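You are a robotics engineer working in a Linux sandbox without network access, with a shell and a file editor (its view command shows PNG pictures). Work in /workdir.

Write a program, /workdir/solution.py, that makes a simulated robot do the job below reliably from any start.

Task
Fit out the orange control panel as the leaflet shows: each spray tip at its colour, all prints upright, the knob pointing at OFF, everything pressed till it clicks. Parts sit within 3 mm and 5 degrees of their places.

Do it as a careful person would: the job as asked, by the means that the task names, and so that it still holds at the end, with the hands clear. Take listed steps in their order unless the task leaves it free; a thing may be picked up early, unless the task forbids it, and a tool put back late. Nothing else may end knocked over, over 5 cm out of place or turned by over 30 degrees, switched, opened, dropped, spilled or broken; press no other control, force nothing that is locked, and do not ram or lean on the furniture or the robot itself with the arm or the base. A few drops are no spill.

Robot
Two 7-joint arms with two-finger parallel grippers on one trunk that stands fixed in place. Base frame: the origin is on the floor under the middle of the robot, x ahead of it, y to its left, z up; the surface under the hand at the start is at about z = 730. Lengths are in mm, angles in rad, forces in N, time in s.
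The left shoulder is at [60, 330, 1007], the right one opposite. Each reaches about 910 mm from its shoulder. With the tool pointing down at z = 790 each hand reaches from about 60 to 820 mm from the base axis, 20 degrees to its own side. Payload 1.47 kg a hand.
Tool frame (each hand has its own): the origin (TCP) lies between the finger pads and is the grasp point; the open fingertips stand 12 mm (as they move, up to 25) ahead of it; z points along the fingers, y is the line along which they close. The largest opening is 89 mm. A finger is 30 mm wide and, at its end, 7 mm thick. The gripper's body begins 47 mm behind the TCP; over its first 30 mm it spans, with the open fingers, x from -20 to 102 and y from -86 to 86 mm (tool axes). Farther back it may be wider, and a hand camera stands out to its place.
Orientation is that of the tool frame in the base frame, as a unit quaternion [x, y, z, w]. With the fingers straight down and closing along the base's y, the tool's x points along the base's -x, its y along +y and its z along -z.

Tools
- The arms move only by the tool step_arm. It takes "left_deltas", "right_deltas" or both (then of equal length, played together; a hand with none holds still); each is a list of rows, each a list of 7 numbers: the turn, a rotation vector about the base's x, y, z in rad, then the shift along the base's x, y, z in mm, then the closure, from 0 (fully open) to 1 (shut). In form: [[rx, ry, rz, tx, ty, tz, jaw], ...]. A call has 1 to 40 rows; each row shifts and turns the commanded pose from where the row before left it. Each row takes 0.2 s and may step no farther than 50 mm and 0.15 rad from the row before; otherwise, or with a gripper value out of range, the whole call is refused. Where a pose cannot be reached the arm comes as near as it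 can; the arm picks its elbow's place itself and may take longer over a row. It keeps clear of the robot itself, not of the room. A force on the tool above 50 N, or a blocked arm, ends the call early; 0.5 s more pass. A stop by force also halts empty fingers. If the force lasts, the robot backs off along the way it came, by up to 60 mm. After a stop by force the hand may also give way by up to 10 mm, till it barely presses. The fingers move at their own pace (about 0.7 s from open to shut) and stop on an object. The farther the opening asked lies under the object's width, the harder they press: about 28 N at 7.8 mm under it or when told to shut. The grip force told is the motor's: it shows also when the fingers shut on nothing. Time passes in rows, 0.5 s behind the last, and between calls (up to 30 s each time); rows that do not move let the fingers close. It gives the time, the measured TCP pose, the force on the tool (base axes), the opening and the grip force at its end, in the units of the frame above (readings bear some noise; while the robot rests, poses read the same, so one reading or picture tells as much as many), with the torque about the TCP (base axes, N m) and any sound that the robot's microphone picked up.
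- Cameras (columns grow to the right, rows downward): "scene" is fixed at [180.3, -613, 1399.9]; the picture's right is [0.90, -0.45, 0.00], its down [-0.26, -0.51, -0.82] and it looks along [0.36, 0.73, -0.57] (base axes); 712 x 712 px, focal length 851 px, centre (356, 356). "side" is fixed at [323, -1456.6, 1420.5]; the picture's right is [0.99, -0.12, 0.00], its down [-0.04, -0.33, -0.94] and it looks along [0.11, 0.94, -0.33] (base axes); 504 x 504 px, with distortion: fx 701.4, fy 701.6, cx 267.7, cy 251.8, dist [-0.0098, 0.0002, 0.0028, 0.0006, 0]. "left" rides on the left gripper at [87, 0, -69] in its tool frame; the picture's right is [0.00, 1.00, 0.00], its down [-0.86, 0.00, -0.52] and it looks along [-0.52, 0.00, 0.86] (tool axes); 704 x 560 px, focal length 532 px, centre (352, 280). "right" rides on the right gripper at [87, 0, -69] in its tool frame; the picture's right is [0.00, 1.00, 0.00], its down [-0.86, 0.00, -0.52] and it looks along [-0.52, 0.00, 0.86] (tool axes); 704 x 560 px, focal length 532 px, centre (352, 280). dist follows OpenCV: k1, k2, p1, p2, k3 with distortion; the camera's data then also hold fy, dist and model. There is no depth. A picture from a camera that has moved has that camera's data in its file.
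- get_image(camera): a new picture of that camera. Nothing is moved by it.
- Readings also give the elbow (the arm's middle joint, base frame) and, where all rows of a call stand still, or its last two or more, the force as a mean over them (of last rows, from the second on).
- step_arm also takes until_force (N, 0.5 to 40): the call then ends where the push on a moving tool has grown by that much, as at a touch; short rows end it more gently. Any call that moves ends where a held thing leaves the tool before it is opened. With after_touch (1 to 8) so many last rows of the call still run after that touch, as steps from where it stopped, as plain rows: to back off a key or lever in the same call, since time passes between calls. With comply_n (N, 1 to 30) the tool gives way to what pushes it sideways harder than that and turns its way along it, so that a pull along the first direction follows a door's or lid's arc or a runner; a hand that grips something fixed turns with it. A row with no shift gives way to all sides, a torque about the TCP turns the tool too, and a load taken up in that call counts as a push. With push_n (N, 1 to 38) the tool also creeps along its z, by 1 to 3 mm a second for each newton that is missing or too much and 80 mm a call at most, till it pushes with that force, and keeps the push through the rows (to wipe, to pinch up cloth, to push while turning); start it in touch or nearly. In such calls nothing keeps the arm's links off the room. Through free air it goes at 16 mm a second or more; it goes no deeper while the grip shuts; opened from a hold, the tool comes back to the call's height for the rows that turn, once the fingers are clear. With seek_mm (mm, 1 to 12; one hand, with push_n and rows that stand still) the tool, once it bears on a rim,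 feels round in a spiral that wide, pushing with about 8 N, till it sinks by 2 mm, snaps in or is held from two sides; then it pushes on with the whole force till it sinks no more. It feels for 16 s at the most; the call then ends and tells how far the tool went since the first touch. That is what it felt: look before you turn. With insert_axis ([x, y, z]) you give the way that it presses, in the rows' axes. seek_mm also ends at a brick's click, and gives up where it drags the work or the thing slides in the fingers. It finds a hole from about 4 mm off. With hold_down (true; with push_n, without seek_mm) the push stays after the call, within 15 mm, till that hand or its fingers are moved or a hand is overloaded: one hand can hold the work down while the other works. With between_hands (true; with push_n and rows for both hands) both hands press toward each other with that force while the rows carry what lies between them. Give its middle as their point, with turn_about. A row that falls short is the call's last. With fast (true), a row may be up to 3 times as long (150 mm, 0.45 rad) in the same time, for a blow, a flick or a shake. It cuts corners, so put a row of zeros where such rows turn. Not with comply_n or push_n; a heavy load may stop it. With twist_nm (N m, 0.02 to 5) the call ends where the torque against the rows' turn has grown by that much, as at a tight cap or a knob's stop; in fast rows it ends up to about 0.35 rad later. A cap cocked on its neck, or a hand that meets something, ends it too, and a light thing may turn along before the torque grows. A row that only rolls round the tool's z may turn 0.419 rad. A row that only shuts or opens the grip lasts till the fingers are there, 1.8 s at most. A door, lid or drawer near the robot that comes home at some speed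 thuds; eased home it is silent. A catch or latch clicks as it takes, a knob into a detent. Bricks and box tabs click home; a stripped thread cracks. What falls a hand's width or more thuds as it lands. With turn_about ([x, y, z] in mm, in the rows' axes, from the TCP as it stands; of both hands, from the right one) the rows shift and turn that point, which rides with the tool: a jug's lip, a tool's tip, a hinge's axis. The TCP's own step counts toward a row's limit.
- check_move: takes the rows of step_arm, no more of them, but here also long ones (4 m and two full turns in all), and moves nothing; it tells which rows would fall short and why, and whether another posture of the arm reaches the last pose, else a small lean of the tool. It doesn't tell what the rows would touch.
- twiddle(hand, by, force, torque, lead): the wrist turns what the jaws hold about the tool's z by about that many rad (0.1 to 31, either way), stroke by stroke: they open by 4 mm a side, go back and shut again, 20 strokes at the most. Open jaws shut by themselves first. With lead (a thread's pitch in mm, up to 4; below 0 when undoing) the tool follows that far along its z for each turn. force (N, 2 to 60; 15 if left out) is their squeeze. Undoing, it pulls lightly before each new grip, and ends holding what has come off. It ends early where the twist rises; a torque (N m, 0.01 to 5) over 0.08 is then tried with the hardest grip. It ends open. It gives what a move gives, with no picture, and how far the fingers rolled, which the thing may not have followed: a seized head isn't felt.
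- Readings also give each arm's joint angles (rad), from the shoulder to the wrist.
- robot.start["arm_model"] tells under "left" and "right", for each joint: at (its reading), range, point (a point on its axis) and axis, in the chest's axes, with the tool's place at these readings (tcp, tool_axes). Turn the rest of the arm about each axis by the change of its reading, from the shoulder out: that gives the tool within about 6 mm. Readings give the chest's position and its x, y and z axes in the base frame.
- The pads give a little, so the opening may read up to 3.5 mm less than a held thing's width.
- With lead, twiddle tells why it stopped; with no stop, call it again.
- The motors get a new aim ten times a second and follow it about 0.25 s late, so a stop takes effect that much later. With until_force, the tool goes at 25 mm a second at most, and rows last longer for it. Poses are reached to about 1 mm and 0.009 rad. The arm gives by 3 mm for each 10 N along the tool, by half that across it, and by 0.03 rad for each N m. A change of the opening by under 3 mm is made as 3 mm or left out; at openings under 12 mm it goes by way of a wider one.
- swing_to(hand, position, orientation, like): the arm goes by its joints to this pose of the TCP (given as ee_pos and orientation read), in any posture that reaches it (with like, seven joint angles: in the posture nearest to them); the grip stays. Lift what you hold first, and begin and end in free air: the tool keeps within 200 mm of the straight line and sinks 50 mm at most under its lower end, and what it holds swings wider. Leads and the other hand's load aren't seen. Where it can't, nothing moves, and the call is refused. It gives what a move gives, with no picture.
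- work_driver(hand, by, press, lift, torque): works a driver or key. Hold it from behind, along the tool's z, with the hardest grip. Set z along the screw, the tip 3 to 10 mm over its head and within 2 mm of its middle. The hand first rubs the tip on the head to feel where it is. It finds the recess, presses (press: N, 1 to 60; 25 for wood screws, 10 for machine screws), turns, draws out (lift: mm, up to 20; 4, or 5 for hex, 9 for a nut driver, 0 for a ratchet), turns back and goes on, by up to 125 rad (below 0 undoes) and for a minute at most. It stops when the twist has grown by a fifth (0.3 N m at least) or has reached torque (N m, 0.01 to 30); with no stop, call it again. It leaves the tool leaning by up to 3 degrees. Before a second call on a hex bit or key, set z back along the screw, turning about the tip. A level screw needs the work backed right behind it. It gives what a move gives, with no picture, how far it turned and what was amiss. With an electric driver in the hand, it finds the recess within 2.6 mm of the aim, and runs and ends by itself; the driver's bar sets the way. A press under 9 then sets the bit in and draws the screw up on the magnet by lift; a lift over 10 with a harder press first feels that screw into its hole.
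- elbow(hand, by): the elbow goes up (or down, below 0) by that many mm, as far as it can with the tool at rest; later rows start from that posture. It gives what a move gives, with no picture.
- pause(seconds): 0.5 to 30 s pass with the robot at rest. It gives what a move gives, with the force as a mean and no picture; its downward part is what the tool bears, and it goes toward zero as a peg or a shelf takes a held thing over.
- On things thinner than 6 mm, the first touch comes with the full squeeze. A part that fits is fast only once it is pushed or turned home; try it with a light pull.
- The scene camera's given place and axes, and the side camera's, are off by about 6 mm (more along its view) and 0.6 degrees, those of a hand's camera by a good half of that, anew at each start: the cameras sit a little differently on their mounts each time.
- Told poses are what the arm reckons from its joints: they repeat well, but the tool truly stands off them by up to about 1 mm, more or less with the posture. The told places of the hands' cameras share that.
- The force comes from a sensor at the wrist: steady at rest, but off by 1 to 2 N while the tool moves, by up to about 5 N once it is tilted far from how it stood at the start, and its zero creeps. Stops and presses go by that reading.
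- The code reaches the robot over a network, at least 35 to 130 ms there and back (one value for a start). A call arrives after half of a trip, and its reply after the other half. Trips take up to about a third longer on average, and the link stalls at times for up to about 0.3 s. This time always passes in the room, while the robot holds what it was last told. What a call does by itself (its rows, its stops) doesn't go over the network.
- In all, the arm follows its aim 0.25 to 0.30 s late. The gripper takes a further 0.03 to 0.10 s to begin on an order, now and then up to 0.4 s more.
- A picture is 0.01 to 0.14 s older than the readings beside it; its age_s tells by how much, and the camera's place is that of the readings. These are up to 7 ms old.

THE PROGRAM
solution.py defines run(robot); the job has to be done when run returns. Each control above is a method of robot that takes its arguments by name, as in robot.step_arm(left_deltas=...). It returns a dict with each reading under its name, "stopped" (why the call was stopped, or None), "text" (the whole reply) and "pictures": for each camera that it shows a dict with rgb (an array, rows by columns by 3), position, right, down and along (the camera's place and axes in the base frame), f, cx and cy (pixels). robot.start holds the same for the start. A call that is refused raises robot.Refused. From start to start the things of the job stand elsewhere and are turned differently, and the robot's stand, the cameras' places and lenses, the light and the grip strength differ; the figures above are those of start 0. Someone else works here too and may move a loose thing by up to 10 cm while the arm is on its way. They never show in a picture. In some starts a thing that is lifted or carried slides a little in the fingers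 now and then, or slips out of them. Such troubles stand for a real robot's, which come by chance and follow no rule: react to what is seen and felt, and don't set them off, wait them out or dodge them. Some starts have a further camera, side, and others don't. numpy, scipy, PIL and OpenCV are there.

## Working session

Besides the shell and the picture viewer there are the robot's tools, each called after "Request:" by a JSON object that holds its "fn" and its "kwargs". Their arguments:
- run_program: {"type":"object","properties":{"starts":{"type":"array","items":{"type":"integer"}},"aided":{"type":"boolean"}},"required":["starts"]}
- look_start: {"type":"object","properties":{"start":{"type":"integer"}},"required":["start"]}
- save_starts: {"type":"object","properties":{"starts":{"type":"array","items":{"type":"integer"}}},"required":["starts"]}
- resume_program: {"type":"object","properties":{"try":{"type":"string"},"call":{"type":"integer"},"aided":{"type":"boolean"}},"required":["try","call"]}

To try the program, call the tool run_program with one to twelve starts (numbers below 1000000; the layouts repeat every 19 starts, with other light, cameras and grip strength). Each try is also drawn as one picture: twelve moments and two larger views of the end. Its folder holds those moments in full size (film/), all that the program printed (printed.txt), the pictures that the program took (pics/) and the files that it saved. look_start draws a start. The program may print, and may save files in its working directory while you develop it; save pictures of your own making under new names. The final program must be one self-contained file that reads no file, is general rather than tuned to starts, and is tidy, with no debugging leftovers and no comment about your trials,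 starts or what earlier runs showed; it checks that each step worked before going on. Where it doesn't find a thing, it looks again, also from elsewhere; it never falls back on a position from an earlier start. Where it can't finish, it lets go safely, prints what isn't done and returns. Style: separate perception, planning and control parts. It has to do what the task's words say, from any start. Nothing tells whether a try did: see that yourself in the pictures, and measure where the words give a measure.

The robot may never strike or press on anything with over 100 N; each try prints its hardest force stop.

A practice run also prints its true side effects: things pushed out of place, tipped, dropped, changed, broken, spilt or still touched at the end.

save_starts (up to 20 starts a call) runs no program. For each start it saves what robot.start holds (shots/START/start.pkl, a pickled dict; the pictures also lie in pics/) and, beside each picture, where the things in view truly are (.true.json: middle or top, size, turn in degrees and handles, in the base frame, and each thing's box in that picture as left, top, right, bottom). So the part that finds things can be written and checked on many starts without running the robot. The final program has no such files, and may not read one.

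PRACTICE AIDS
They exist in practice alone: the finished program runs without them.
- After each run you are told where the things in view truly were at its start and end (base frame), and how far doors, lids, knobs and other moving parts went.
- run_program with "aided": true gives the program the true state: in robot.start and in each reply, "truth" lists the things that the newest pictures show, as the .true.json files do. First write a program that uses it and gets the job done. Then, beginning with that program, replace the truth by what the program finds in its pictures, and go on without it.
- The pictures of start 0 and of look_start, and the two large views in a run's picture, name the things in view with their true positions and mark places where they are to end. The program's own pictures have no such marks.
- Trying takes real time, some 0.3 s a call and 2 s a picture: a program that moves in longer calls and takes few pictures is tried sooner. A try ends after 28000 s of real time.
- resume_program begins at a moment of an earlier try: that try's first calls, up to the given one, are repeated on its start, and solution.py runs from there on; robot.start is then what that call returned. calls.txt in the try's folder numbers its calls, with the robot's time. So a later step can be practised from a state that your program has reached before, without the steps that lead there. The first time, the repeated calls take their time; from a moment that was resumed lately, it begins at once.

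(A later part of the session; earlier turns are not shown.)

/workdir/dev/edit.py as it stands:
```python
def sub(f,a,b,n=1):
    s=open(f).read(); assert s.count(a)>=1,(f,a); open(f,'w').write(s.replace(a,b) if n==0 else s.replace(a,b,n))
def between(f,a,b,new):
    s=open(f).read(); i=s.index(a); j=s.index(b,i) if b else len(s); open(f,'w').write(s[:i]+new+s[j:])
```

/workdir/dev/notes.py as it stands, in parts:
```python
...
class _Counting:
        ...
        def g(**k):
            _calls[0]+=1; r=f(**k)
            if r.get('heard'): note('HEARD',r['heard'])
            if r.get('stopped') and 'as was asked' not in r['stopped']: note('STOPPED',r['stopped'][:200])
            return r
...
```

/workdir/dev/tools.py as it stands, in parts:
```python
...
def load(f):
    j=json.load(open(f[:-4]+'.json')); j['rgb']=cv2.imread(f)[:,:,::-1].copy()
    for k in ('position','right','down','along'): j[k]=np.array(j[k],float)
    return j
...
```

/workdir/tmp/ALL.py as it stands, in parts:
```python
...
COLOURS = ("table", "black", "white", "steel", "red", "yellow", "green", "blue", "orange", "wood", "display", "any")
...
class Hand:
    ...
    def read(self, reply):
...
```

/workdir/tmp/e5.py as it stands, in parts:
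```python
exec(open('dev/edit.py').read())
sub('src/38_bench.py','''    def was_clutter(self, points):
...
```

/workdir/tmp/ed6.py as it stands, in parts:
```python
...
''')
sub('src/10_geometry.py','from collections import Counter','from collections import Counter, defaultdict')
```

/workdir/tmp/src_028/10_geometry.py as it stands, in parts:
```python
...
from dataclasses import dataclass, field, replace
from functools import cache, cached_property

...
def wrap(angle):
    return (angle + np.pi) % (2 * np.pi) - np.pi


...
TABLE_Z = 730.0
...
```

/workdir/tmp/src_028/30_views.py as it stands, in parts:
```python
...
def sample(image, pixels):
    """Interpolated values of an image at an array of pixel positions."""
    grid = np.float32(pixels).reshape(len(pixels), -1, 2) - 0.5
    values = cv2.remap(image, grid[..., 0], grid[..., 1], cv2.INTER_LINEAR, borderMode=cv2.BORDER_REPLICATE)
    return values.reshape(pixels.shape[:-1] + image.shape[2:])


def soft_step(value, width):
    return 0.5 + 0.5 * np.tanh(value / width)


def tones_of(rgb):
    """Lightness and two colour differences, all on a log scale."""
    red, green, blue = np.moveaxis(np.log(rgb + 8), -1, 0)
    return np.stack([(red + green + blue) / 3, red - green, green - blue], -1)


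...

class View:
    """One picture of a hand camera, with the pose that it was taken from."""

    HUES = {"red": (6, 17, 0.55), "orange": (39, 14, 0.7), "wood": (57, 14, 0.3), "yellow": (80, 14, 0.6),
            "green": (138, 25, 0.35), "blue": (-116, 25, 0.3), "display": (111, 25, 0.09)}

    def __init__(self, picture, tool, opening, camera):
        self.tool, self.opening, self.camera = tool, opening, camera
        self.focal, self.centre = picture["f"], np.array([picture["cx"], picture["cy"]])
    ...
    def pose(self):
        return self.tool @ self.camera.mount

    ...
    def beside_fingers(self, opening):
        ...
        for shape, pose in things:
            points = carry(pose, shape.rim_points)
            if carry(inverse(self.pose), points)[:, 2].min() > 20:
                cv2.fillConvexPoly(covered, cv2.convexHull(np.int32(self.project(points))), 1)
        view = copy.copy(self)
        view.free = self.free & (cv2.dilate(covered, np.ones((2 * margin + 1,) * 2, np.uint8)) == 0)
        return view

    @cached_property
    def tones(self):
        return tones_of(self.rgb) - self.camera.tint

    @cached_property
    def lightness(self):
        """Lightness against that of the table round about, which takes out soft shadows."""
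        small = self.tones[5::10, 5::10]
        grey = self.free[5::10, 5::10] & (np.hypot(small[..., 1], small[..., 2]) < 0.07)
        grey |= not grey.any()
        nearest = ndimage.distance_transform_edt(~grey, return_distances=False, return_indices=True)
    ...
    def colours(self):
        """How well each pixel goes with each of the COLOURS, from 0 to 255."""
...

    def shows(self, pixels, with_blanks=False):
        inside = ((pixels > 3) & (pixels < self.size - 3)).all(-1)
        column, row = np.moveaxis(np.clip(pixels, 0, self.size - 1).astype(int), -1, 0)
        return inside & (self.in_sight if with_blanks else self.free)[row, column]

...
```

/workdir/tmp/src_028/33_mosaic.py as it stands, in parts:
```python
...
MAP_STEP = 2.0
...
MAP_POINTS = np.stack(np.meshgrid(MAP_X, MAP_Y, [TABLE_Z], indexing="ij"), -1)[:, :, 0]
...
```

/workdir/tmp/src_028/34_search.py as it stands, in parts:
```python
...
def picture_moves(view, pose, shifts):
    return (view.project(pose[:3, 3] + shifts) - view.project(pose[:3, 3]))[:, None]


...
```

```bash
cd /workdir && cat src/20_things.py src/35_prints.py
```

```text
# =============================================================================
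# The things of the job
# =============================================================================

COLOURS = ("table", "black", "white", "steel", "red", "yellow", "green", "blue", "orange", "wood", "display", "any")


def circle(x, y, radius):
    angles = np.linspace(0, 2 * np.pi, 72, endpoint=False)
    return np.stack([x + radius * np.cos(angles), y + radius * np.sin(angles)], 1)


def oblong(x, y, width, height):
    return np.array([(-1, -1), (1, -1), (1, 1), (-1, 1)]) * (width / 2, height / 2) + (x, y)


def along_polygon(corners, spacing):
    """Evenly spaced points on a closed polygon, with its direction at each."""
    sides = np.roll(corners, -1, 0) - corners
    ends = np.cumsum(np.linalg.norm(sides, axis=1))
    count = max(8, round(ends[-1] / spacing))
    places = (np.arange(count) + 0.5) * ends[-1] / count
    side = np.searchsorted(ends, places)
    directions = unit(sides[side])
    return corners[side] + sides[side] - directions * (ends[side] - places)[:, None], directions


@dataclass
class Tier:
    """A slice of a thing between two heights: a cylinder or tube of one width, or a box of two.

    Its top edge may have a chamfer, its bottom edge a lead-in and its bore a countersink.
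    """
    low: float
    high: float
    width: tuple
    colour: str
    bore: float = 0.0
    chamfer: float = 0.0
    lead: float = 0.0
    countersink: float = 0.0
    is_dome: bool = False

    @property
    def is_round(self):
        return len(self.width) == 1

    def outline(self, inset=0.0):
        width = np.subtract(self.width, 2 * inset)
        return circle(0, 0, width[0] / 2) if self.is_round else oblong(0, 0, *width)

    def rims(self):
        """Its level edges, each as (corners, height). A dome has none."""
        rims = {(self.lead, self.low), (0, self.low + self.lead), (0, self.high - self.chamfer), (self.chamfer, self.high)}
        if self.bore:
            wall = (self.width[0] - self.bore) / 2
            rims |= {(wall, self.low), (wall, self.high - self.countersink), (wall - self.countersink, self.high)}
        return [(self.outline(inset), z) for inset, z in sorted(rims) if not self.is_dome]

    def first_hit(self, eye, rays):
        """How far along each ray from the eye the tier is met; inf where it is missed."""
        def slab(axis, low, high):
            ends = (np.array([[low], [high]]) - eye[axis]) / (rays[:, axis] + 1e-12)
            return ends.min(0), ends.max(0)

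        def tube(radius):
            a, b = (rays[:, :2] ** 2).sum(1) + 1e-12, rays[:, :2] @ eye[:2]
            square = b * b - a * (eye[:2] @ eye[:2] - radius ** 2)
            root = np.where(square > 0, np.sqrt(np.abs(square)), -np.inf)
            return (-b - root) / a, (-b + root) / a

        spans = [slab(2, self.low, self.high)]
        spans += [tube(self.width[0] / 2)] if self.is_round else [slab(i, -w / 2, w / 2) for i, w in enumerate(self.width)]
        enter, leave = np.max([s[0] for s in spans], 0), np.min([s[1] for s in spans], 0)
        if self.bore:
            into, out = tube(self.bore / 2)
            enter = np.where((enter > into) & (enter < out), out, enter)
        return np.where((enter < leave) & (enter > 0), enter, np.inf)


class Shape:
    """Tiers stacked along z, with coloured patches on the last one's top. A print reads along x, upright along y."""

    def __init__(self, tiers, patches=(), spacing=1.2, relief=0.0):
        self.tiers, self.spacing, self.face = list(tiers), spacing, tiers[-1].high + relief
        self.low, self.high = min(t.low for t in tiers), max(t.high for t in tiers)
        self.middle = (self.low + self.high) / 2
        self.head = max(tiers, key=lambda tier: tier.width[0])
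        self.radius = float(np.linalg.norm(self.head.width) / 2)
        self.paint = np.full((round(8 * self.radius) + 1,) * 2, COLOURS.index(tiers[-1].colour), np.uint8)
        for colour, corners in patches:
            cv2.fillPoly(self.paint, [np.int32(np.round((corners + self.radius) * 4))], COLOURS.index(colour))
        loops = [rim for tier in tiers for rim in tier.rims()]
        loops += [(corners, self.face) for _, corners in patches]
        lines = [(*along_polygon(corners, spacing), z) for corners, z in loops]
        points = np.vstack([np.c_[xy, np.full(len(xy), z)] for xy, _, z in lines])
        tangents = np.vstack([np.c_[direction, np.zeros(len(direction))] for _, direction, _ in lines])
        _, first, count = np.unique(points.round(2), axis=0, return_index=True, return_counts=True)
        self.rim_points, self.rim_tangents = points[first[count == 1]], tangents[first[count == 1]]

    def cast(self, eye, rays):
        """For rays in the shape's frame: the distance to it, and the colour met (-1 for none)."""
        hits = np.array([tier.first_hit(eye, rays) for tier in self.tiers])
        distance = hits.min(0)
        met = np.isfinite(distance)
        colours = np.where(met, np.array([COLOURS.index(tier.colour) for tier in self.tiers])[hits.argmin(0)], -1)
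        points = eye + rays * np.where(met, distance, 0)[:, None]
        on_top = met & (np.abs(points[:, 2] - self.tiers[-1].high) < 1e-4) & (hits.argmin(0) == len(hits) - 1)
        column, row = np.round((points[on_top, :2] + self.radius) * 4).astype(int).T
        colours[on_top] = self.paint[row, column]
        return distance, colours

    def edges(self, eye):
        """The edges that show from the eye, as (points, tangents) in the shape's frame."""
        points, tangents = [self.rim_points], [self.rim_tangents]
        for tier in (tier for tier in self.tiers if not tier.is_dome):
            if tier.is_round:
                radius = tier.width[0] / 2
                spread_angle = np.arccos(min(1.0, radius / max(np.hypot(*eye[:2]), 1e-6)))
                angles = np.arctan2(eye[1], eye[0]) + np.array([-1, 1]) * spread_angle
                feet = radius * np.c_[np.cos(angles), np.sin(angles)]
            else:
                feet = tier.outline()
            heights = np.arange(tier.low + self.spacing, tier.high - self.spacing / 2, self.spacing)
            points.append(np.array([(*foot, z) for foot in feet for z in heights]).reshape(-1, 3))
            tangents.append(np.tile(UP, (len(points[-1]), 1)))
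        points, tangents = np.vstack(points), np.vstack(tangents)
        rays = unit(points - eye)
        shown = self.cast(eye, rays)[0] > np.linalg.norm(points - eye, axis=1) - 1.0 - 1.5 * self.head.chamfer
        shown &= np.abs((rays * tangents).sum(1)) < 0.95
        return points[shown], tangents[shown]


class Squashed:
    """A soft shape, narrowed along its y by a factor."""

    def __init__(self, shape, factor):
        self.shape, self.scale = shape, np.array([1, factor, 1])

    def edges(self, eye):
        points, tangents = self.shape.edges(eye / self.scale)
        return points * self.scale, unit(tangents * self.scale)


class Assembly:
    """Shapes that are fixed to one another, each with its pose in the common frame."""

    def __init__(self, pieces):
        self.pieces = pieces

    def edges(self, eye):
        edges = [(pose, *shape.edges(carry(inverse(pose), eye))) for shape, pose in self.pieces]
        points = np.vstack([carry(pose, points) for pose, points, _ in edges])
        tangents = np.vstack([tangents @ pose[:3, :3].T for pose, _, tangents in edges])
        shown = np.ones(len(points), bool)
        for shape, pose in self.pieces:
            distance = shape.cast(carry(inverse(pose), eye), unit(points - eye) @ pose[:3, :3])[0]
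            shown &= distance > np.linalg.norm(points - eye, axis=1) - 1.0
        return points[shown], tangents[shown]


PANEL_HEIGHT = 34.0
TIP_HOLES = [(u, 40.0) for u in (-104.0, -52.0, 0.0, 52.0, 104.0)]
LABELS = [(u * 1.004, 62.2) for u, _ in TIP_HOLES]
SEATS = {"gauge": (-102.0, -34.0), "meter": (-36.0, -34.0), "indicator": (16.0, -34.0),
         "rocker": (58.0, -34.0), "knob": (110.0, -34.0)}
HOLES = [circle(*hole, 9.25) for hole in TIP_HOLES] + [
    circle(*SEATS["gauge"], 21.3), oblong(*SEATS["meter"], 40.5, 20.5),
    circle(*SEATS["indicator"], 8.3), oblong(*SEATS["rocker"], 18.5, 26.5)]
PANEL = Shape([Tier(-PANEL_HEIGHT, 0, (290, 144), "orange")],
              [("any", hole) for hole in HOLES] + [("any", oblong(*label, 33.6, 8.6)) for label in LABELS], spacing=2)
SHAFT = Shape([Tier(0, 12, (6,), "steel")])
RACK_HOLES = [(u, 0.0) for u in (-88.0, -44.0, 0.0, 44.0, 88.0)]
RACK_HEIGHT, RACK_DEPTH = 16.0, 12.0
RACK = Shape([Tier(-RACK_HEIGHT, -12, (236, 34), "wood"), Tier(-12, 0, (212, 34), "wood")],
             [("any", circle(*hole, 7)) for hole in RACK_HOLES], spacing=2)
TIP_COLOURS = ("red", "yellow", "green", "white", "black")

LEAFLET_WIDTH, LEAFLET_HEIGHT, LEAFLET_LEAN = 420.0, 275.0, 0.52


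@dataclass(eq=False)
class Kind:
    """A kind of part. Its origin lies on its axis, at the shoulder that comes to rest on the panel.

    `cue` is a patch of colour that gives it away: (colour, height on its axis, radius).
    `marks` tell which way up its print is: each a list of polygons, lighter than their ground unless `ink` is -1.
    """
    name: str
    shape: Shape
    cue: tuple
    lies: bool = False
    is_soft: bool = False
    marks: tuple = ()
    ink: int = 1

    @property
    def has_print(self):
        return bool(self.marks)

    @property
    def entry(self):
        """How far the part slides into its hole, or onto its shaft."""
        return -self.shape.low or SHAFT.high

    @property
    def well_in(self):
        """The height over its seat from which the part slides on by itself, as far as its catch."""
        return 0.4 * self.entry

    @property
    def standing(self):
        return shift(z=-self.shape.low)

    @property
    def inverted(self):
        return shift(z=self.shape.high) @ turn(y=np.pi)

    @property
    def lying(self):
        """The ways to lie on a side."""
        widths = self.shape.head.width
        return [shift(z=widths[k % len(widths)] / 2) @ turn(y=np.pi / 2) @ turn(z=k * np.pi / 2)
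                for k in range(1 if self.shape.head.is_round else 4)]

    @property
    def propped(self):
        """The ways to lie on a side, sunk until the end of the stem is down too."""
        poses = []
        for rest in self.lying if self.shape.low else []:
            gap = rest[2, 3] - self.shape.tiers[0].width[int(abs(rest[2, 1]) > 0.5)] / 2
            poses.append(turn(y=-np.arctan2(gap, self.entry)) @ rest)
        return poses

    @property
    def usual_rests(self):
        return self.lying if self.lies else [self.standing]

    @property
    def all_rests(self):
        return [self.standing, self.inverted, *self.lying]


def strokes(width, *lines):
    """Thin oblongs along lines, each a list of points."""
    oblongs = []
    for start, end in (np.array(pair, float) for line in lines for pair in itertools.pairwise(line)):
        aside = unit(end - start)[::-1] * (width / 2, -width / 2)
        oblongs.append(np.array([start - aside, start + aside, end + aside, end - aside]))
    return oblongs


def letter_o(x, y, radius):
    return [*circle(x, y, radius)[::6], (x + radius, y)]


def letter_f(x, y):
    return [(x, y - 2.1), (x, y + 2), (x + 2.4, y + 2)], [(x, y), (x + 2.2, y)]


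def dial():
    """The gauge's hub, its needle, which rests at the first tick, and its ticks."""
    ways = [np.array([np.cos(angle), np.sin(angle)]) for angle in np.radians(np.linspace(225, -45, 21))]
    ticks = [[(19.3 if k % 5 else 17.5) * way, 21.0 * way] for k, way in enumerate(ways)]
    return [HUB, *strokes(0.9, [0 * ways[0], 17 * ways[0]]), *strokes(0.45, *ticks)]


HUB = circle(0, 0, 2.15)
DISPLAY = oblong(0, 2.5, 36.3, 11.6)
POINTER = np.array([(-3.9, 0), (3.9, 0), (0, 15.2)])
WORD_ON = strokes(0.7, letter_o(-2.7, 5.8, 2.2), [(1.2, 3.3), (1.2, 8.3), (4.8, 3.3), (4.8, 8.3)])
WORD_OFF = strokes(0.7, letter_o(-3.7, -6.9, 1.9), *letter_f(-0.3, -6.9), *letter_f(3.4, -6.9))

GROMMET = Kind("grommet",
               Shape([Tier(-7, 0, (18,), "black", 12.3, lead=0.8),
                      Tier(0, 8, (26,), "black", 12.3, chamfer=1, countersink=1.2)]),
               ("black", 4, 13), is_soft=True)
GAUGE = Kind("gauge",
             Shape([Tier(-15.5, 0, (41.4,), "black"), Tier(0, 11.5, (50,), "steel", 45, chamfer=0.9),
                    Tier(0, 9.3, (45,), "white")], [("any", HUB)], relief=0.5),
             ("white", 10, 23), marks=(dial(),), ink=-1)
METER = Kind("meter",
             Shape([Tier(-16.2, 0, (39.6, 20.2), "black", lead=1.2), Tier(0, 8.8, (45.8, 26.2), "black", chamfer=0.8)],
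                   [("display", DISPLAY)]),
             ("display", 9, 13), marks=([DISPLAY],))
ROCKER = Kind("rocker",
              Shape([Tier(-16.5, 0, (18.2, 25.6), "black", lead=1), Tier(0, 7.8, (23.7, 31.7), "black", chamfer=0.6),
                     Tier(7.8, 10.5, (16.3, 24), "red")]),
              ("red", 10, 11), marks=(WORD_ON, WORD_OFF))
INDICATOR = Kind("indicator",
                 Shape([Tier(-11.8, 0, (15.8,), "black", lead=0.4), Tier(0, 9.1, (22,), "steel", chamfer=1),
                        Tier(9.1, 11.4, (16.4,), "blue"), Tier(11.4, 14.7, (9,), "blue", is_dome=True)]),
                 ("blue", 10, 6), lies=True)
KNOB = Kind("knob", Shape([Tier(0, 18.3, (31.4,), "black", chamfer=1)], [("white", POINTER)], relief=0.6),
            ("black", 12, 16), marks=([POINTER],))
TIP_STEM = [Tier(-17, -12.4, (11.8,), "steel"), Tier(-12.4, -9.1, (9.4,), "steel"), Tier(-9.1, 0, (11.8,), "steel")]
TIPS = {colour: Kind(f"{colour} tip",
                     Shape([*TIP_STEM, Tier(0, 15.9, (21.9,), colour, 14.6, chamfer=1), Tier(0, 10, (14.6,), colour)],
                           [("steel", circle(0, 0, 4.7))], relief=1.8),
                     (colour, 8, 10), lies=True)
        for colour in TIP_COLOURS}
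KINDS = [GROMMET, METER, GAUGE, ROCKER, INDICATOR, KNOB, *TIPS.values()]




def fit_print(kind, pose, view):
    """The pose, turned about its axis and slid across it so that the part's print lies on the picture's.

    Returns it with how well they match, from 0 to 1.
    """
    step, spare = 0.25, 10
    half = int(max(np.linalg.norm(np.vstack(mark), axis=1).max() for mark in kind.marks) / step) + 8

    def detail(image, size):
        return cv2.GaussianBlur(image, (0, 0), size / step) - cv2.GaussianBlur(image, (0, 0), 3 * size / step)

    line = np.arange(-half - spare, half + spare + 1) * step
    pixels = view.project(carry(pose, np.stack(np.meshgrid(line, line, [kind.shape.face]), -1)[:, :, 0]))
    light = np.log(sample(view.rgb, pixels)[..., 1] + 25) * kind.ink
    drawings = [np.zeros((2 * half + 1,) * 2, np.uint8) for _ in kind.marks]
    for drawing, mark in zip(drawings, kind.marks):
        for corners in mark:
            cv2.fillPoly(drawing, [np.int32(np.round(16 * (corners / step + half)))], 1, shift=4)

    def matches(angles, size):
        picture = np.tanh(detail(light, size) / 0.08) * np.float32(view.shows(pixels))
        templates = [np.tanh(detail(np.float32(drawing), size) / 0.25) for drawing in drawings]
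        for angle in angles:
            warp = cv2.getRotationMatrix2D((half, half), -np.degrees(angle), 1)
            maps = [cv2.matchTemplate(picture, cv2.warpAffine(t, warp, t.shape) / np.abs(t).sum(), cv2.TM_CCORR)
                    for t in templates]
            slip = np.mean([cv2.minMaxLoc(response)[3] for response in maps], 0) - spare
            yield np.mean([response.max() for response in maps]), angle, *(slip * step)

    if not kind.shape.head.is_round:
        match, angle, _, _ = max(matches((0, np.pi), 0.35))
        return pose @ turn(z=angle), match
    rough = max(matches(np.radians(np.arange(0, 360, 3)), 0.6))[1]
    fine = np.array(list(matches(rough + np.radians(np.arange(-8, 8.1, 0.4)), 0.3)))
    weights = (fine[:, 0] - np.percentile(fine[:, 0], 70)).clip(1e-9)
    _, angle, x, y = weights @ fine / weights.sum()
    return pose @ shift(x, y) @ turn(z=angle), fine[:, 0].max()


def read_labels(panel, views):
    """The colour of the label at each tip's hole."""
    shares = np.zeros((len(LABELS), len(TIP_COLOURS)))
    for row, label in zip(shares, LABELS):
        points = carry(panel, np.array([*label, 0]) + grid_of(3, 1) * (4, 0.8, 0))
        for view in views_on(views, points.mean(0), 20):
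            pixels = view.project(points)
            row += [sample(view.colours[COLOURS.index(name)], pixels[None]).mean() for name in TIP_COLOURS]
    return [TIP_COLOURS[k] for k in linear_sum_assignment(shares, maximize=True)[1]]


class Clutter:
    """Whatever else stands on the bench: the space through which no view shows the bare table."""

    LAYERS = np.arange(2.0, 100.0, 4.0)
    TALLEST = 70.0

    def __init__(self, views, known, open_table):
        bare, other = (np.zeros((len(self.LAYERS), *open_table.shape), np.uint8) for _ in range(2))
        for view in views:
            pixels = view.project(MAP_POINTS)
            seen = view.without(known, margin=6).shows(pixels) & open_table
            table, tape = (sample(view.colours[COLOURS.index(name)], pixels) > 100 for name in ("table", "yellow"))
            is_bare = (table & (np.abs(sample(view.lightness, pixels)) < 0.22)) | ndimage.binary_dilation(tape)
            is_bare = ndimage.binary_opening(is_bare | ~seen, iterations=2, border_value=1)
            eye = view.pose[:3, 3]
            for layer, height in enumerate(self.LAYERS[self.LAYERS < self.TALLEST]):
                shrink = 1 - height / (eye[2] - TABLE_Z)
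                warp = np.c_[shrink * np.eye(2), (1 - shrink) * (eye - MAP_POINTS[0, 0])[1::-1] / MAP_STEP]
                for votes, where in ((bare, seen & is_bare), (other, seen & ~is_bare)):
                    votes[layer] += cv2.warpAffine(np.uint8(where), warp, where.shape[::-1], flags=cv2.INTER_NEAREST)
        filled = np.logical_and.accumulate(other > 4 * bare, 0)
        filled &= ndimage.binary_opening(filled[3], np.ones((3, 3)))
        filled |= ndimage.binary_closing(filled, np.ones((1, 9, 9)))
        filled[0, 0, 0] = True
        self.gaps = np.float32(ndimage.distance_transform_edt(~filled, (4.0, MAP_STEP, MAP_STEP))) - 1

    def distance(self, points):
        cells = (points - MAP_POINTS[0, 0] - (0, 0, self.LAYERS[0])) / (MAP_STEP, MAP_STEP, 4.0)
        return ndimage.map_coordinates(self.gaps, np.moveaxis(cells, -1, 0)[[2, 0, 1]], order=1, mode="nearest")
```

```bash
cd /workdir && grep -n "\.rgb\|\.colours\|\.tones\|\.lightness\|\.grain\|\.free\b\|\.gaps\b\|in_sight" src/*.py dev/*.py | cut -c1-190
```

```text
src/30_views.py:39:        self.rgb = cv2.GaussianBlur(np.float32(picture["rgb"]), (0, 0), 0.7)
src/30_views.py:40:        self.size = np.array(self.rgb.shape[1::-1])
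src/30_views.py:41:        self.free = self.in_sight = self.beside_fingers(opening)
src/30_views.py:57:        free = np.ones(self.rgb.shape[:2], np.uint8)
src/30_views.py:69:        covered = np.zeros(self.free.shape, np.uint8)
src/30_views.py:75:        view.free = self.free & (cv2.dilate(covered, np.ones((2 * margin + 1,) * 2, np.uint8)) == 0)
src/30_views.py:80:        return tones_of(self.rgb) - self.camera.tint
src/30_views.py:85:        small = self.tones[5::10, 5::10]
src/30_views.py:86:        grey = self.free[5::10, 5::10] & (np.hypot(small[..., 1], small[..., 2]) < 0.07)
src/30_views.py:91:        return self.tones[..., 0] - cv2.resize(cv2.GaussianBlur(table, (0, 0), 1.5), tuple(self.size))
src/30_views.py:96:        first, second = self.tones[..., 1], self.tones[..., 2]
src/30_views.py:102:        maps["black"] = soft_step(-0.42 - self.lightness, 0.22) * soft_step(0.45 - strength, 0.2)
src/30_views.py:103:        maps["white"] = soft_step(self.lightness - 0.22, 0.2) * soft_step(0.24 - strength, 0.08)
src/30_views.py:111:        scale = 8 * (self.rgb.mean(2, keepdims=True) + 25)
src/30_views.py:112:        across, down = (cv2.Sobel(self.rgb, cv2.CV_32F, *order) / scale for order in ((1, 0), (0, 1)))
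src/30_views.py:119:        return inside & (self.in_sight if with_blanks else self.free)[row, column]
src/30_views.py:134:        profile = sum(sample(self.rgb, line + k * sideways) for k in (-1, 0, 1)) / 3
src/33_mosaic.py:10:        tones.append(tones_of(sample(view.rgb, pixels[None])[0, view.shows(pixels)]))
src/33_mosaic.py:34:    return lambda view: view.colours[COLOURS.index(name)] / 255
src/34_search.py:21:    return (sample(view.grain, pixels[few] + picture_moves(view, pose, shifts)) * doubled).sum(-1).clip(0).mean(1)
src/34_search.py:35:        return view.colours[colour, row, column].mean(1) / 255 if column.size else np.full(len(shifts), 0.5)
src/34_search.py:122:    tones = top_view(views, lambda view: np.dstack([view.lightness, 3 * view.tones[..., 1:]]))
src/34_search.py:123:    seen = top_view(views, lambda view: view.free) > 0.5
src/34_search.py:132:    seen = top_view(views, lambda view: view.free) > 0.5
src/35_prints.py:16:    light = np.log(sample(view.rgb, pixels)[..., 1] + 25) * kind.ink
src/35_prints.py:49:            row += [sample(view.colours[COLOURS.index(name)], pixels[None]).mean() for name in TIP_COLOURS]
src/35_prints.py:64:            table, tape = (sample(view.colours[COLOURS.index(name)], pixels) > 100 for name in ("table", "yellow"))
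src/35_prints.py:65:            is_bare = (table & (np.abs(sample(view.lightness, pixels)) < 0.22)) | ndimage.binary_dilation(tape)
src/35_prints.py:77:        self.gaps = np.float32(ndimage.distance_transform_edt(~filled, (4.0, MAP_STEP, MAP_STEP))) - 1
src/35_prints.py:81:        return ndimage.map_coordinates(self.gaps, np.moveaxis(cells, -1, 0)[[2, 0, 1]], order=1, mode="nearest")
src/45_room.py:89:                good[good] = (self.gaps(q[good], self.parked_arm)[:, 3:] > self.WANTED_GAPS[3:]).all(1)
src/45_room.py:120:        wanted = np.minimum(self.WANTED_GAPS, self.gaps(np.array([start, end]), other).min(0) - 4)
src/45_room.py:123:            return (self.gaps(np.linspace(a, b, 25), other) >= wanted).all()
src/47_grasps.py:213:            groups[grasp.width, grasp.gaps].append(Hold(grasp, spin, tool, rise))
dev/lib.py:40:        pickle.dump(np.float16(Clutter(V,b.things(),(b.room.distance(MAP_POINTS)>8)&(MAP_POINTS[...,0]>250)).gaps),open(f,'wb'))
dev/lib.py:41:    b.clutter.gaps=np.float32(pickle.load(open(f,'rb')))
dev/lib.py:71:    im=cv2.warpAffine((255*(v.rgb/255).clip(0,1)**gamma).astype(np.uint8)[...,::-1].copy(),M,(out,out),flags=cv2.INTER_CUBIC)
dev/lib.py:86:        x=Clutter.__new__(Clutter); g=np.load(f'{d}/{f}')['g']; x.gaps=np.float32(g)/4-1 if g.dtype==np.uint8 else np.float32(g); x.gaps[x.gaps>62]=101; return x
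dev/notes.py:36:        b.clutter._f=_os.path.abspath('clutter%d.npz'%_calls[0]); np.savez_compressed(b.clutter._f,g=np.uint8(np.clip(4*(b.clutter.gaps+1),0,255)))
dev/notes.py:52:            x=Clutter.__new__(Clutter); g=np.load(f'/workdir/runs/{d}/{f}')['g']; x.gaps=np.float32(g)/4-1 if g.dtype==np.uint8 else np.float32(g); x.gaps[x.gaps>62]=101; ret
```

```bash
cd /workdir && cat > tmp/e6.py <<'EOF'
exec(open('dev/edit.py').read())
f='src/30_views.py'
sub('src/10_geometry.py','from functools import cache, cached_property','from functools import cache, cached_property, lru_cache')
between(f,'class View:','    @property\n    def pose','''class Picture:
    """What a camera saw. The maps that are worked out from it are large, so only the latest few are kept."""

    HUES = {"red": (6, 17, 0.55), "orange": (39, 14, 0.7), "wood": (57, 14, 0.3), "yellow": (80, 14, 0.6),
            "green": (138, 25, 0.35), "blue": (-116, 25, 0.3), "display": (111, 25, 0.09)}

    def __init__(self, raw, in_sight, tint, pixels_per_mm):
        self.raw, self.in_sight, self.tint, self.pixels_per_mm = raw, in_sight, tint, pixels_per_mm

    @lru_cache(3)
    def rgb(self):
        return cv2.GaussianBlur(np.float32(self.raw), (0, 0), 0.7)

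    def tones(self):
        return tones_of(self.rgb()) - self.tint

    @cached_property
    def table_lightness(self):
        """A coarse map of how light the table is round about each place."""
        small = self.tones()[5::10, 5::10]
        grey = self.in_sight[5::10, 5::10] & (np.hypot(small[..., 1], small[..., 2]) < 0.07)
        grey |= not grey.any()
        nearest = ndimage.distance_transform_edt(~grey, return_distances=False, return_indices=True)
        span = int(np.clip(11 * self.pixels_per_mm, 13, 41)) | 1
        return cv2.GaussianBlur(ndimage.median_filter(small[..., 0][tuple(nearest)], span, mode="reflect"), (0, 0), 1.5)

    @lru_cache(3)
    def shades(self):
        """Lightness against the table's, which takes out soft shadows, and the hue and strength of the colour."""
        lightness, first, second = cv2.split(self.tones())
        strength, hue = cv2.cartToPolar(first, second)
        return lightness - cv2.resize(self.table_lightness, lightness.shape[::-1]), hue, strength

    def share_of(self, name):
        """How well each pixel goes with one of the COLOURS, from 0 to 1."""
        lightness, hue, strength = self.shades()
        if name in self.HUES:
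            middle, width, least = self.HUES[name]
            off = wrap(hue - float(np.radians(middle))) / float(np.radians(width))
            share = np.exp(-np.square(off * off).clip(0, 20)) * soft_step(strength - least, least / 3)
            return share * soft_step(0.4 - strength, 0.1) if name == "display" else share
        if name == "steel":
            return soft_step(0.35 - strength, 0.15)
        if name == "black":
            return soft_step(-0.42 - lightness, 0.22) * soft_step(0.45 - strength, 0.2)
        if name == "white":
            return soft_step(lightness - 0.22, 0.2) * soft_step(0.24 - strength, 0.08)
        if name == "table":
            return soft_step(0.11 - strength, 0.04) * (1 - self.share_of("black")) * (1 - self.share_of("white"))
        return 1 - np.maximum(self.share_of("orange"), self.share_of("wood"))

    @lru_cache(24)
    def colour(self, name):
        """The same, from 0 to 255."""
        return np.uint8(255 * self.share_of(name))

    @lru_cache(4)
    def grain(self):
        """Edge strength (0 to 1) times the cosine and sine of twice the edge's direction."""
        rgb, add_up = self.rgb(), np.ones((1, 3))
        scale = np.square(8 * (cv2.transform(rgb, add_up / 3) + 25))
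        across, down = (cv2.Sobel(rgb, cv2.CV_32F, *order) for order in ((1, 0), (0, 1)))
        xx, yy, xy = (cv2.GaussianBlur(cv2.transform(a * b, add_up) / scale, (0, 0), 0.8)
                      for a, b in ((across, across), (down, down), (across, down)))
        total = xx + yy + 0.06 ** 2
        return cv2.merge([(xx - yy) / total, 2 * xy / total])


class View:
    """One picture of a hand camera, with the pose that it was taken from."""

    def __init__(self, shot, tool, opening, camera):
        self.tool, self.opening, self.camera = tool, opening, camera
        self.focal, self.centre = shot["f"], np.array([shot["cx"], shot["cy"]])
        self.size = np.array(shot["rgb"].shape[1::-1])
        self.free = self.beside_fingers(opening)
        self.picture = Picture(shot["rgb"], self.free, camera.tint, self.focal / (self.pose[2, 3] - TABLE_Z))

''')
between(f,'    @cached_property\n    def tones(self):\n        return tones_of(self.rgb) -','    def shows(','')
sub(f,'free = np.ones(self.rgb.shape[:2], np.uint8)','free = np.ones(self.size[::-1], np.uint8)')
sub(f,'(self.in_sight if with_blanks','(self.picture.in_sight if with_blanks')
sub(f,'sample(self.rgb, line','sample(self.picture.rgb(), line')
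sub(f,'''    red, green, blue = np.moveaxis(np.log(rgb + 8), -1, 0)
    return np.stack([(red + green + blue) / 3, red - green, green - blue], -1)
''','''    return np.log(rgb + 8) @ np.float32([[1 / 3, 1 / 3, 1 / 3], [1, -1, 0], [0, 1, -1]]).T
''')
f='src/33_mosaic.py'
sub(f,'sample(view.rgb,','sample(view.picture.rgb(),')
sub(f,'view.colours[COLOURS.index(name)] / 255','view.picture.colour(name) / np.float32(255)')
f='src/34_search.py'
sub(f,'''    return (sample(view.grain, pixels[few] + picture_moves(view, pose, shifts)) * doubled).sum(-1).clip(0).mean(1)''',
'''    grain = sample(view.picture.grain(), pixels[few] + picture_moves(view, pose, shifts))
    return (grain * doubled).sum(-1).clip(0).mean(1)''')
sub(f,'''        return view.colours[colour, row, column].mean(1) / 255 if column.size else np.full(len(shifts), 0.5)''',
'''        shares = view.picture.colour(COLOURS[colour])[row, column]
        return shares.mean(1) / 255 if shares.size else np.full(len(shifts), 0.5)''')
sub(f,'np.dstack([view.lightness, 3 * view.tones[..., 1:]])','np.dstack([view.picture.shades()[0], 3 * view.picture.tones()[..., 1:]])')
f='src/35_prints.py'
sub(f,'sample(view.rgb,','sample(view.picture.rgb(),')
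sub(f,'view.colours[COLOURS.index(name)]','view.picture.colour(name)',0)
sub(f,'''            is_bare = (table & (np.abs(sample(view.lightness, pixels)) < 0.22)) | ndimage.binary_dilation(tape)
''','''            is_bare = table & (np.abs(sample(view.picture.shades()[0], pixels)) < 0.22) | ndimage.binary_dilation(tape)
''')
between(f,'        filled[0, 0, 0] = True',None,'''        self.gaps = self.gaps_round(filled)

    @classmethod
    def gaps_round(cls, filled):
        """How far each cell is from a filled one, in thirds of a mm."""
        level = [(MAP_STEP * cv2.distanceTransform(np.uint8(~layer), cv2.DIST_L2, 0).clip(0, 100)) ** 2 for layer in filled]
        gaps = np.zeros(filled.shape, np.uint8)
        for layer, height in enumerate(cls.LAYERS):
            squares = reduce(np.minimum, (square + int(height - other) ** 2 for square, other in zip(level, cls.LAYERS)))
            gaps[layer] = np.round(3 * np.sqrt(squares)).clip(0, 255)
        return gaps

    def distance(self, points):
        cells = (points - MAP_POINTS[0, 0] - (0, 0, self.LAYERS[0])) / (MAP_STEP, MAP_STEP, 4.0)
        cells = np.moveaxis(cells, -1, 0)[[2, 0, 1]]
        return ndimage.map_coordinates(self.gaps, cells, output=float, order=1, mode="nearest") / 3 - 1

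''')
sub('src/10_geometry.py','lru_cache','lru_cache, reduce')
sub('dev/lib.py','v.rgb/255','v.picture.rgb()/255')
for f in ('dev/lib.py','dev/notes.py'):
    s=open(f).read()
    import re
    s=re.sub(r"g=np.load\((f'[^']*')\)\['g'\]; x.gaps=.*?; return x",r"g=np.load(\1); x.gaps=g['h'] if 'h' in g else np.uint8(np.where(g['g']==255,255,g['g']*.75+.5)); return x",s)
    s=s.replace("g=np.uint8(np.clip(4*(b.clutter.gaps+1),0,255))","h=b.clutter.gaps")
    open(f,'w').write(s)
EOF
python3 tmp/e6.py && sed -i 's/(b.clutter.gaps<0)/(b.clutter.gaps<3)/' tmp/mem.py && python3 tmp/mem.py 028_start20
```

```text
import         rss 101 peak 105  t 0.7
bench          rss 117 peak 191  t 0.9
24 views       rss 151 peak 191  t 1.2
548.0 2
wall           rss 219 peak 220  t 5.0
0.8304374290531747
slab           rss 229 peak 229  t 6.4
['red', 'yellow', 'green', 'white', 'black']
labels         rss 223 peak 229  t 6.6
[('grommet', 0.766, [689.1, 443.6, 737.5]), ('grommet', 0.685, [797.8, 394.6, 737.9]), ('gauge', 0.641, [446.3, 153.1, 743.9]), ('grommet', 0.638, [459.7, 458.7, 737.6]), ('red tip', 0.554, [629.2, -34.9, 751.4]), ('grommet', 0.55, [425.2, 403.4, 737.7]), ('yellow tip', 0.497, [316.5, 44.4, 740.9]), ('meter', 0.461, [446.4, 321.9, 743.4]), ('green tip', 0.453, [674.8, -36.5, 749.8]), ('white tip', 0.452, [408.3, -35.8, 740.9]), ('knob', 0.44, [401.4, 243.6, 739.9]), ('grommet', 0.423, [634.6, 403.7, 737.5])]
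laid out       rss 240 peak 253  t 35.5
24828
clutter        rss 263 peak 263  t 37.1
[0.42, 0.11, 0.23, 0.12, 0.08, 0.13, 0.14, 0.17, 0.17, 0.17, 0.12, 0.11, 0.04, 0.14, 0.42, 0.13, 0.2, 0.25, 0.24, 0.43, 0.01, 0.3, 0.02, 0.02, 0.05, 0.03, 0.05, 0.03, 0.07, 0.08, 0.06, 0.06, 0.05]
leads          rss 263 peak 360  t 62.1
route grommet  rss 270 peak 360  t 63.2
route grommet  rss 264 peak 360  t 64.3
route gauge    rss 282 peak 360  t 65.8
route grommet  rss 282 peak 360  t 66.9
route red tip  rss 284 peak 360  t 68.8
route grommet  rss 284 peak 360  t 69.9
route yellow tip rss 284 peak 360  t 70.5
route meter    rss 284 peak 360  t 71.4
route green tip rss 285 peak 360  t 73.3
route white tip rss 287 peak 360  t 76.8
route knob     rss 284 peak 360  t 78.4
route grommet  rss 284 peak 360  t 79.6
```

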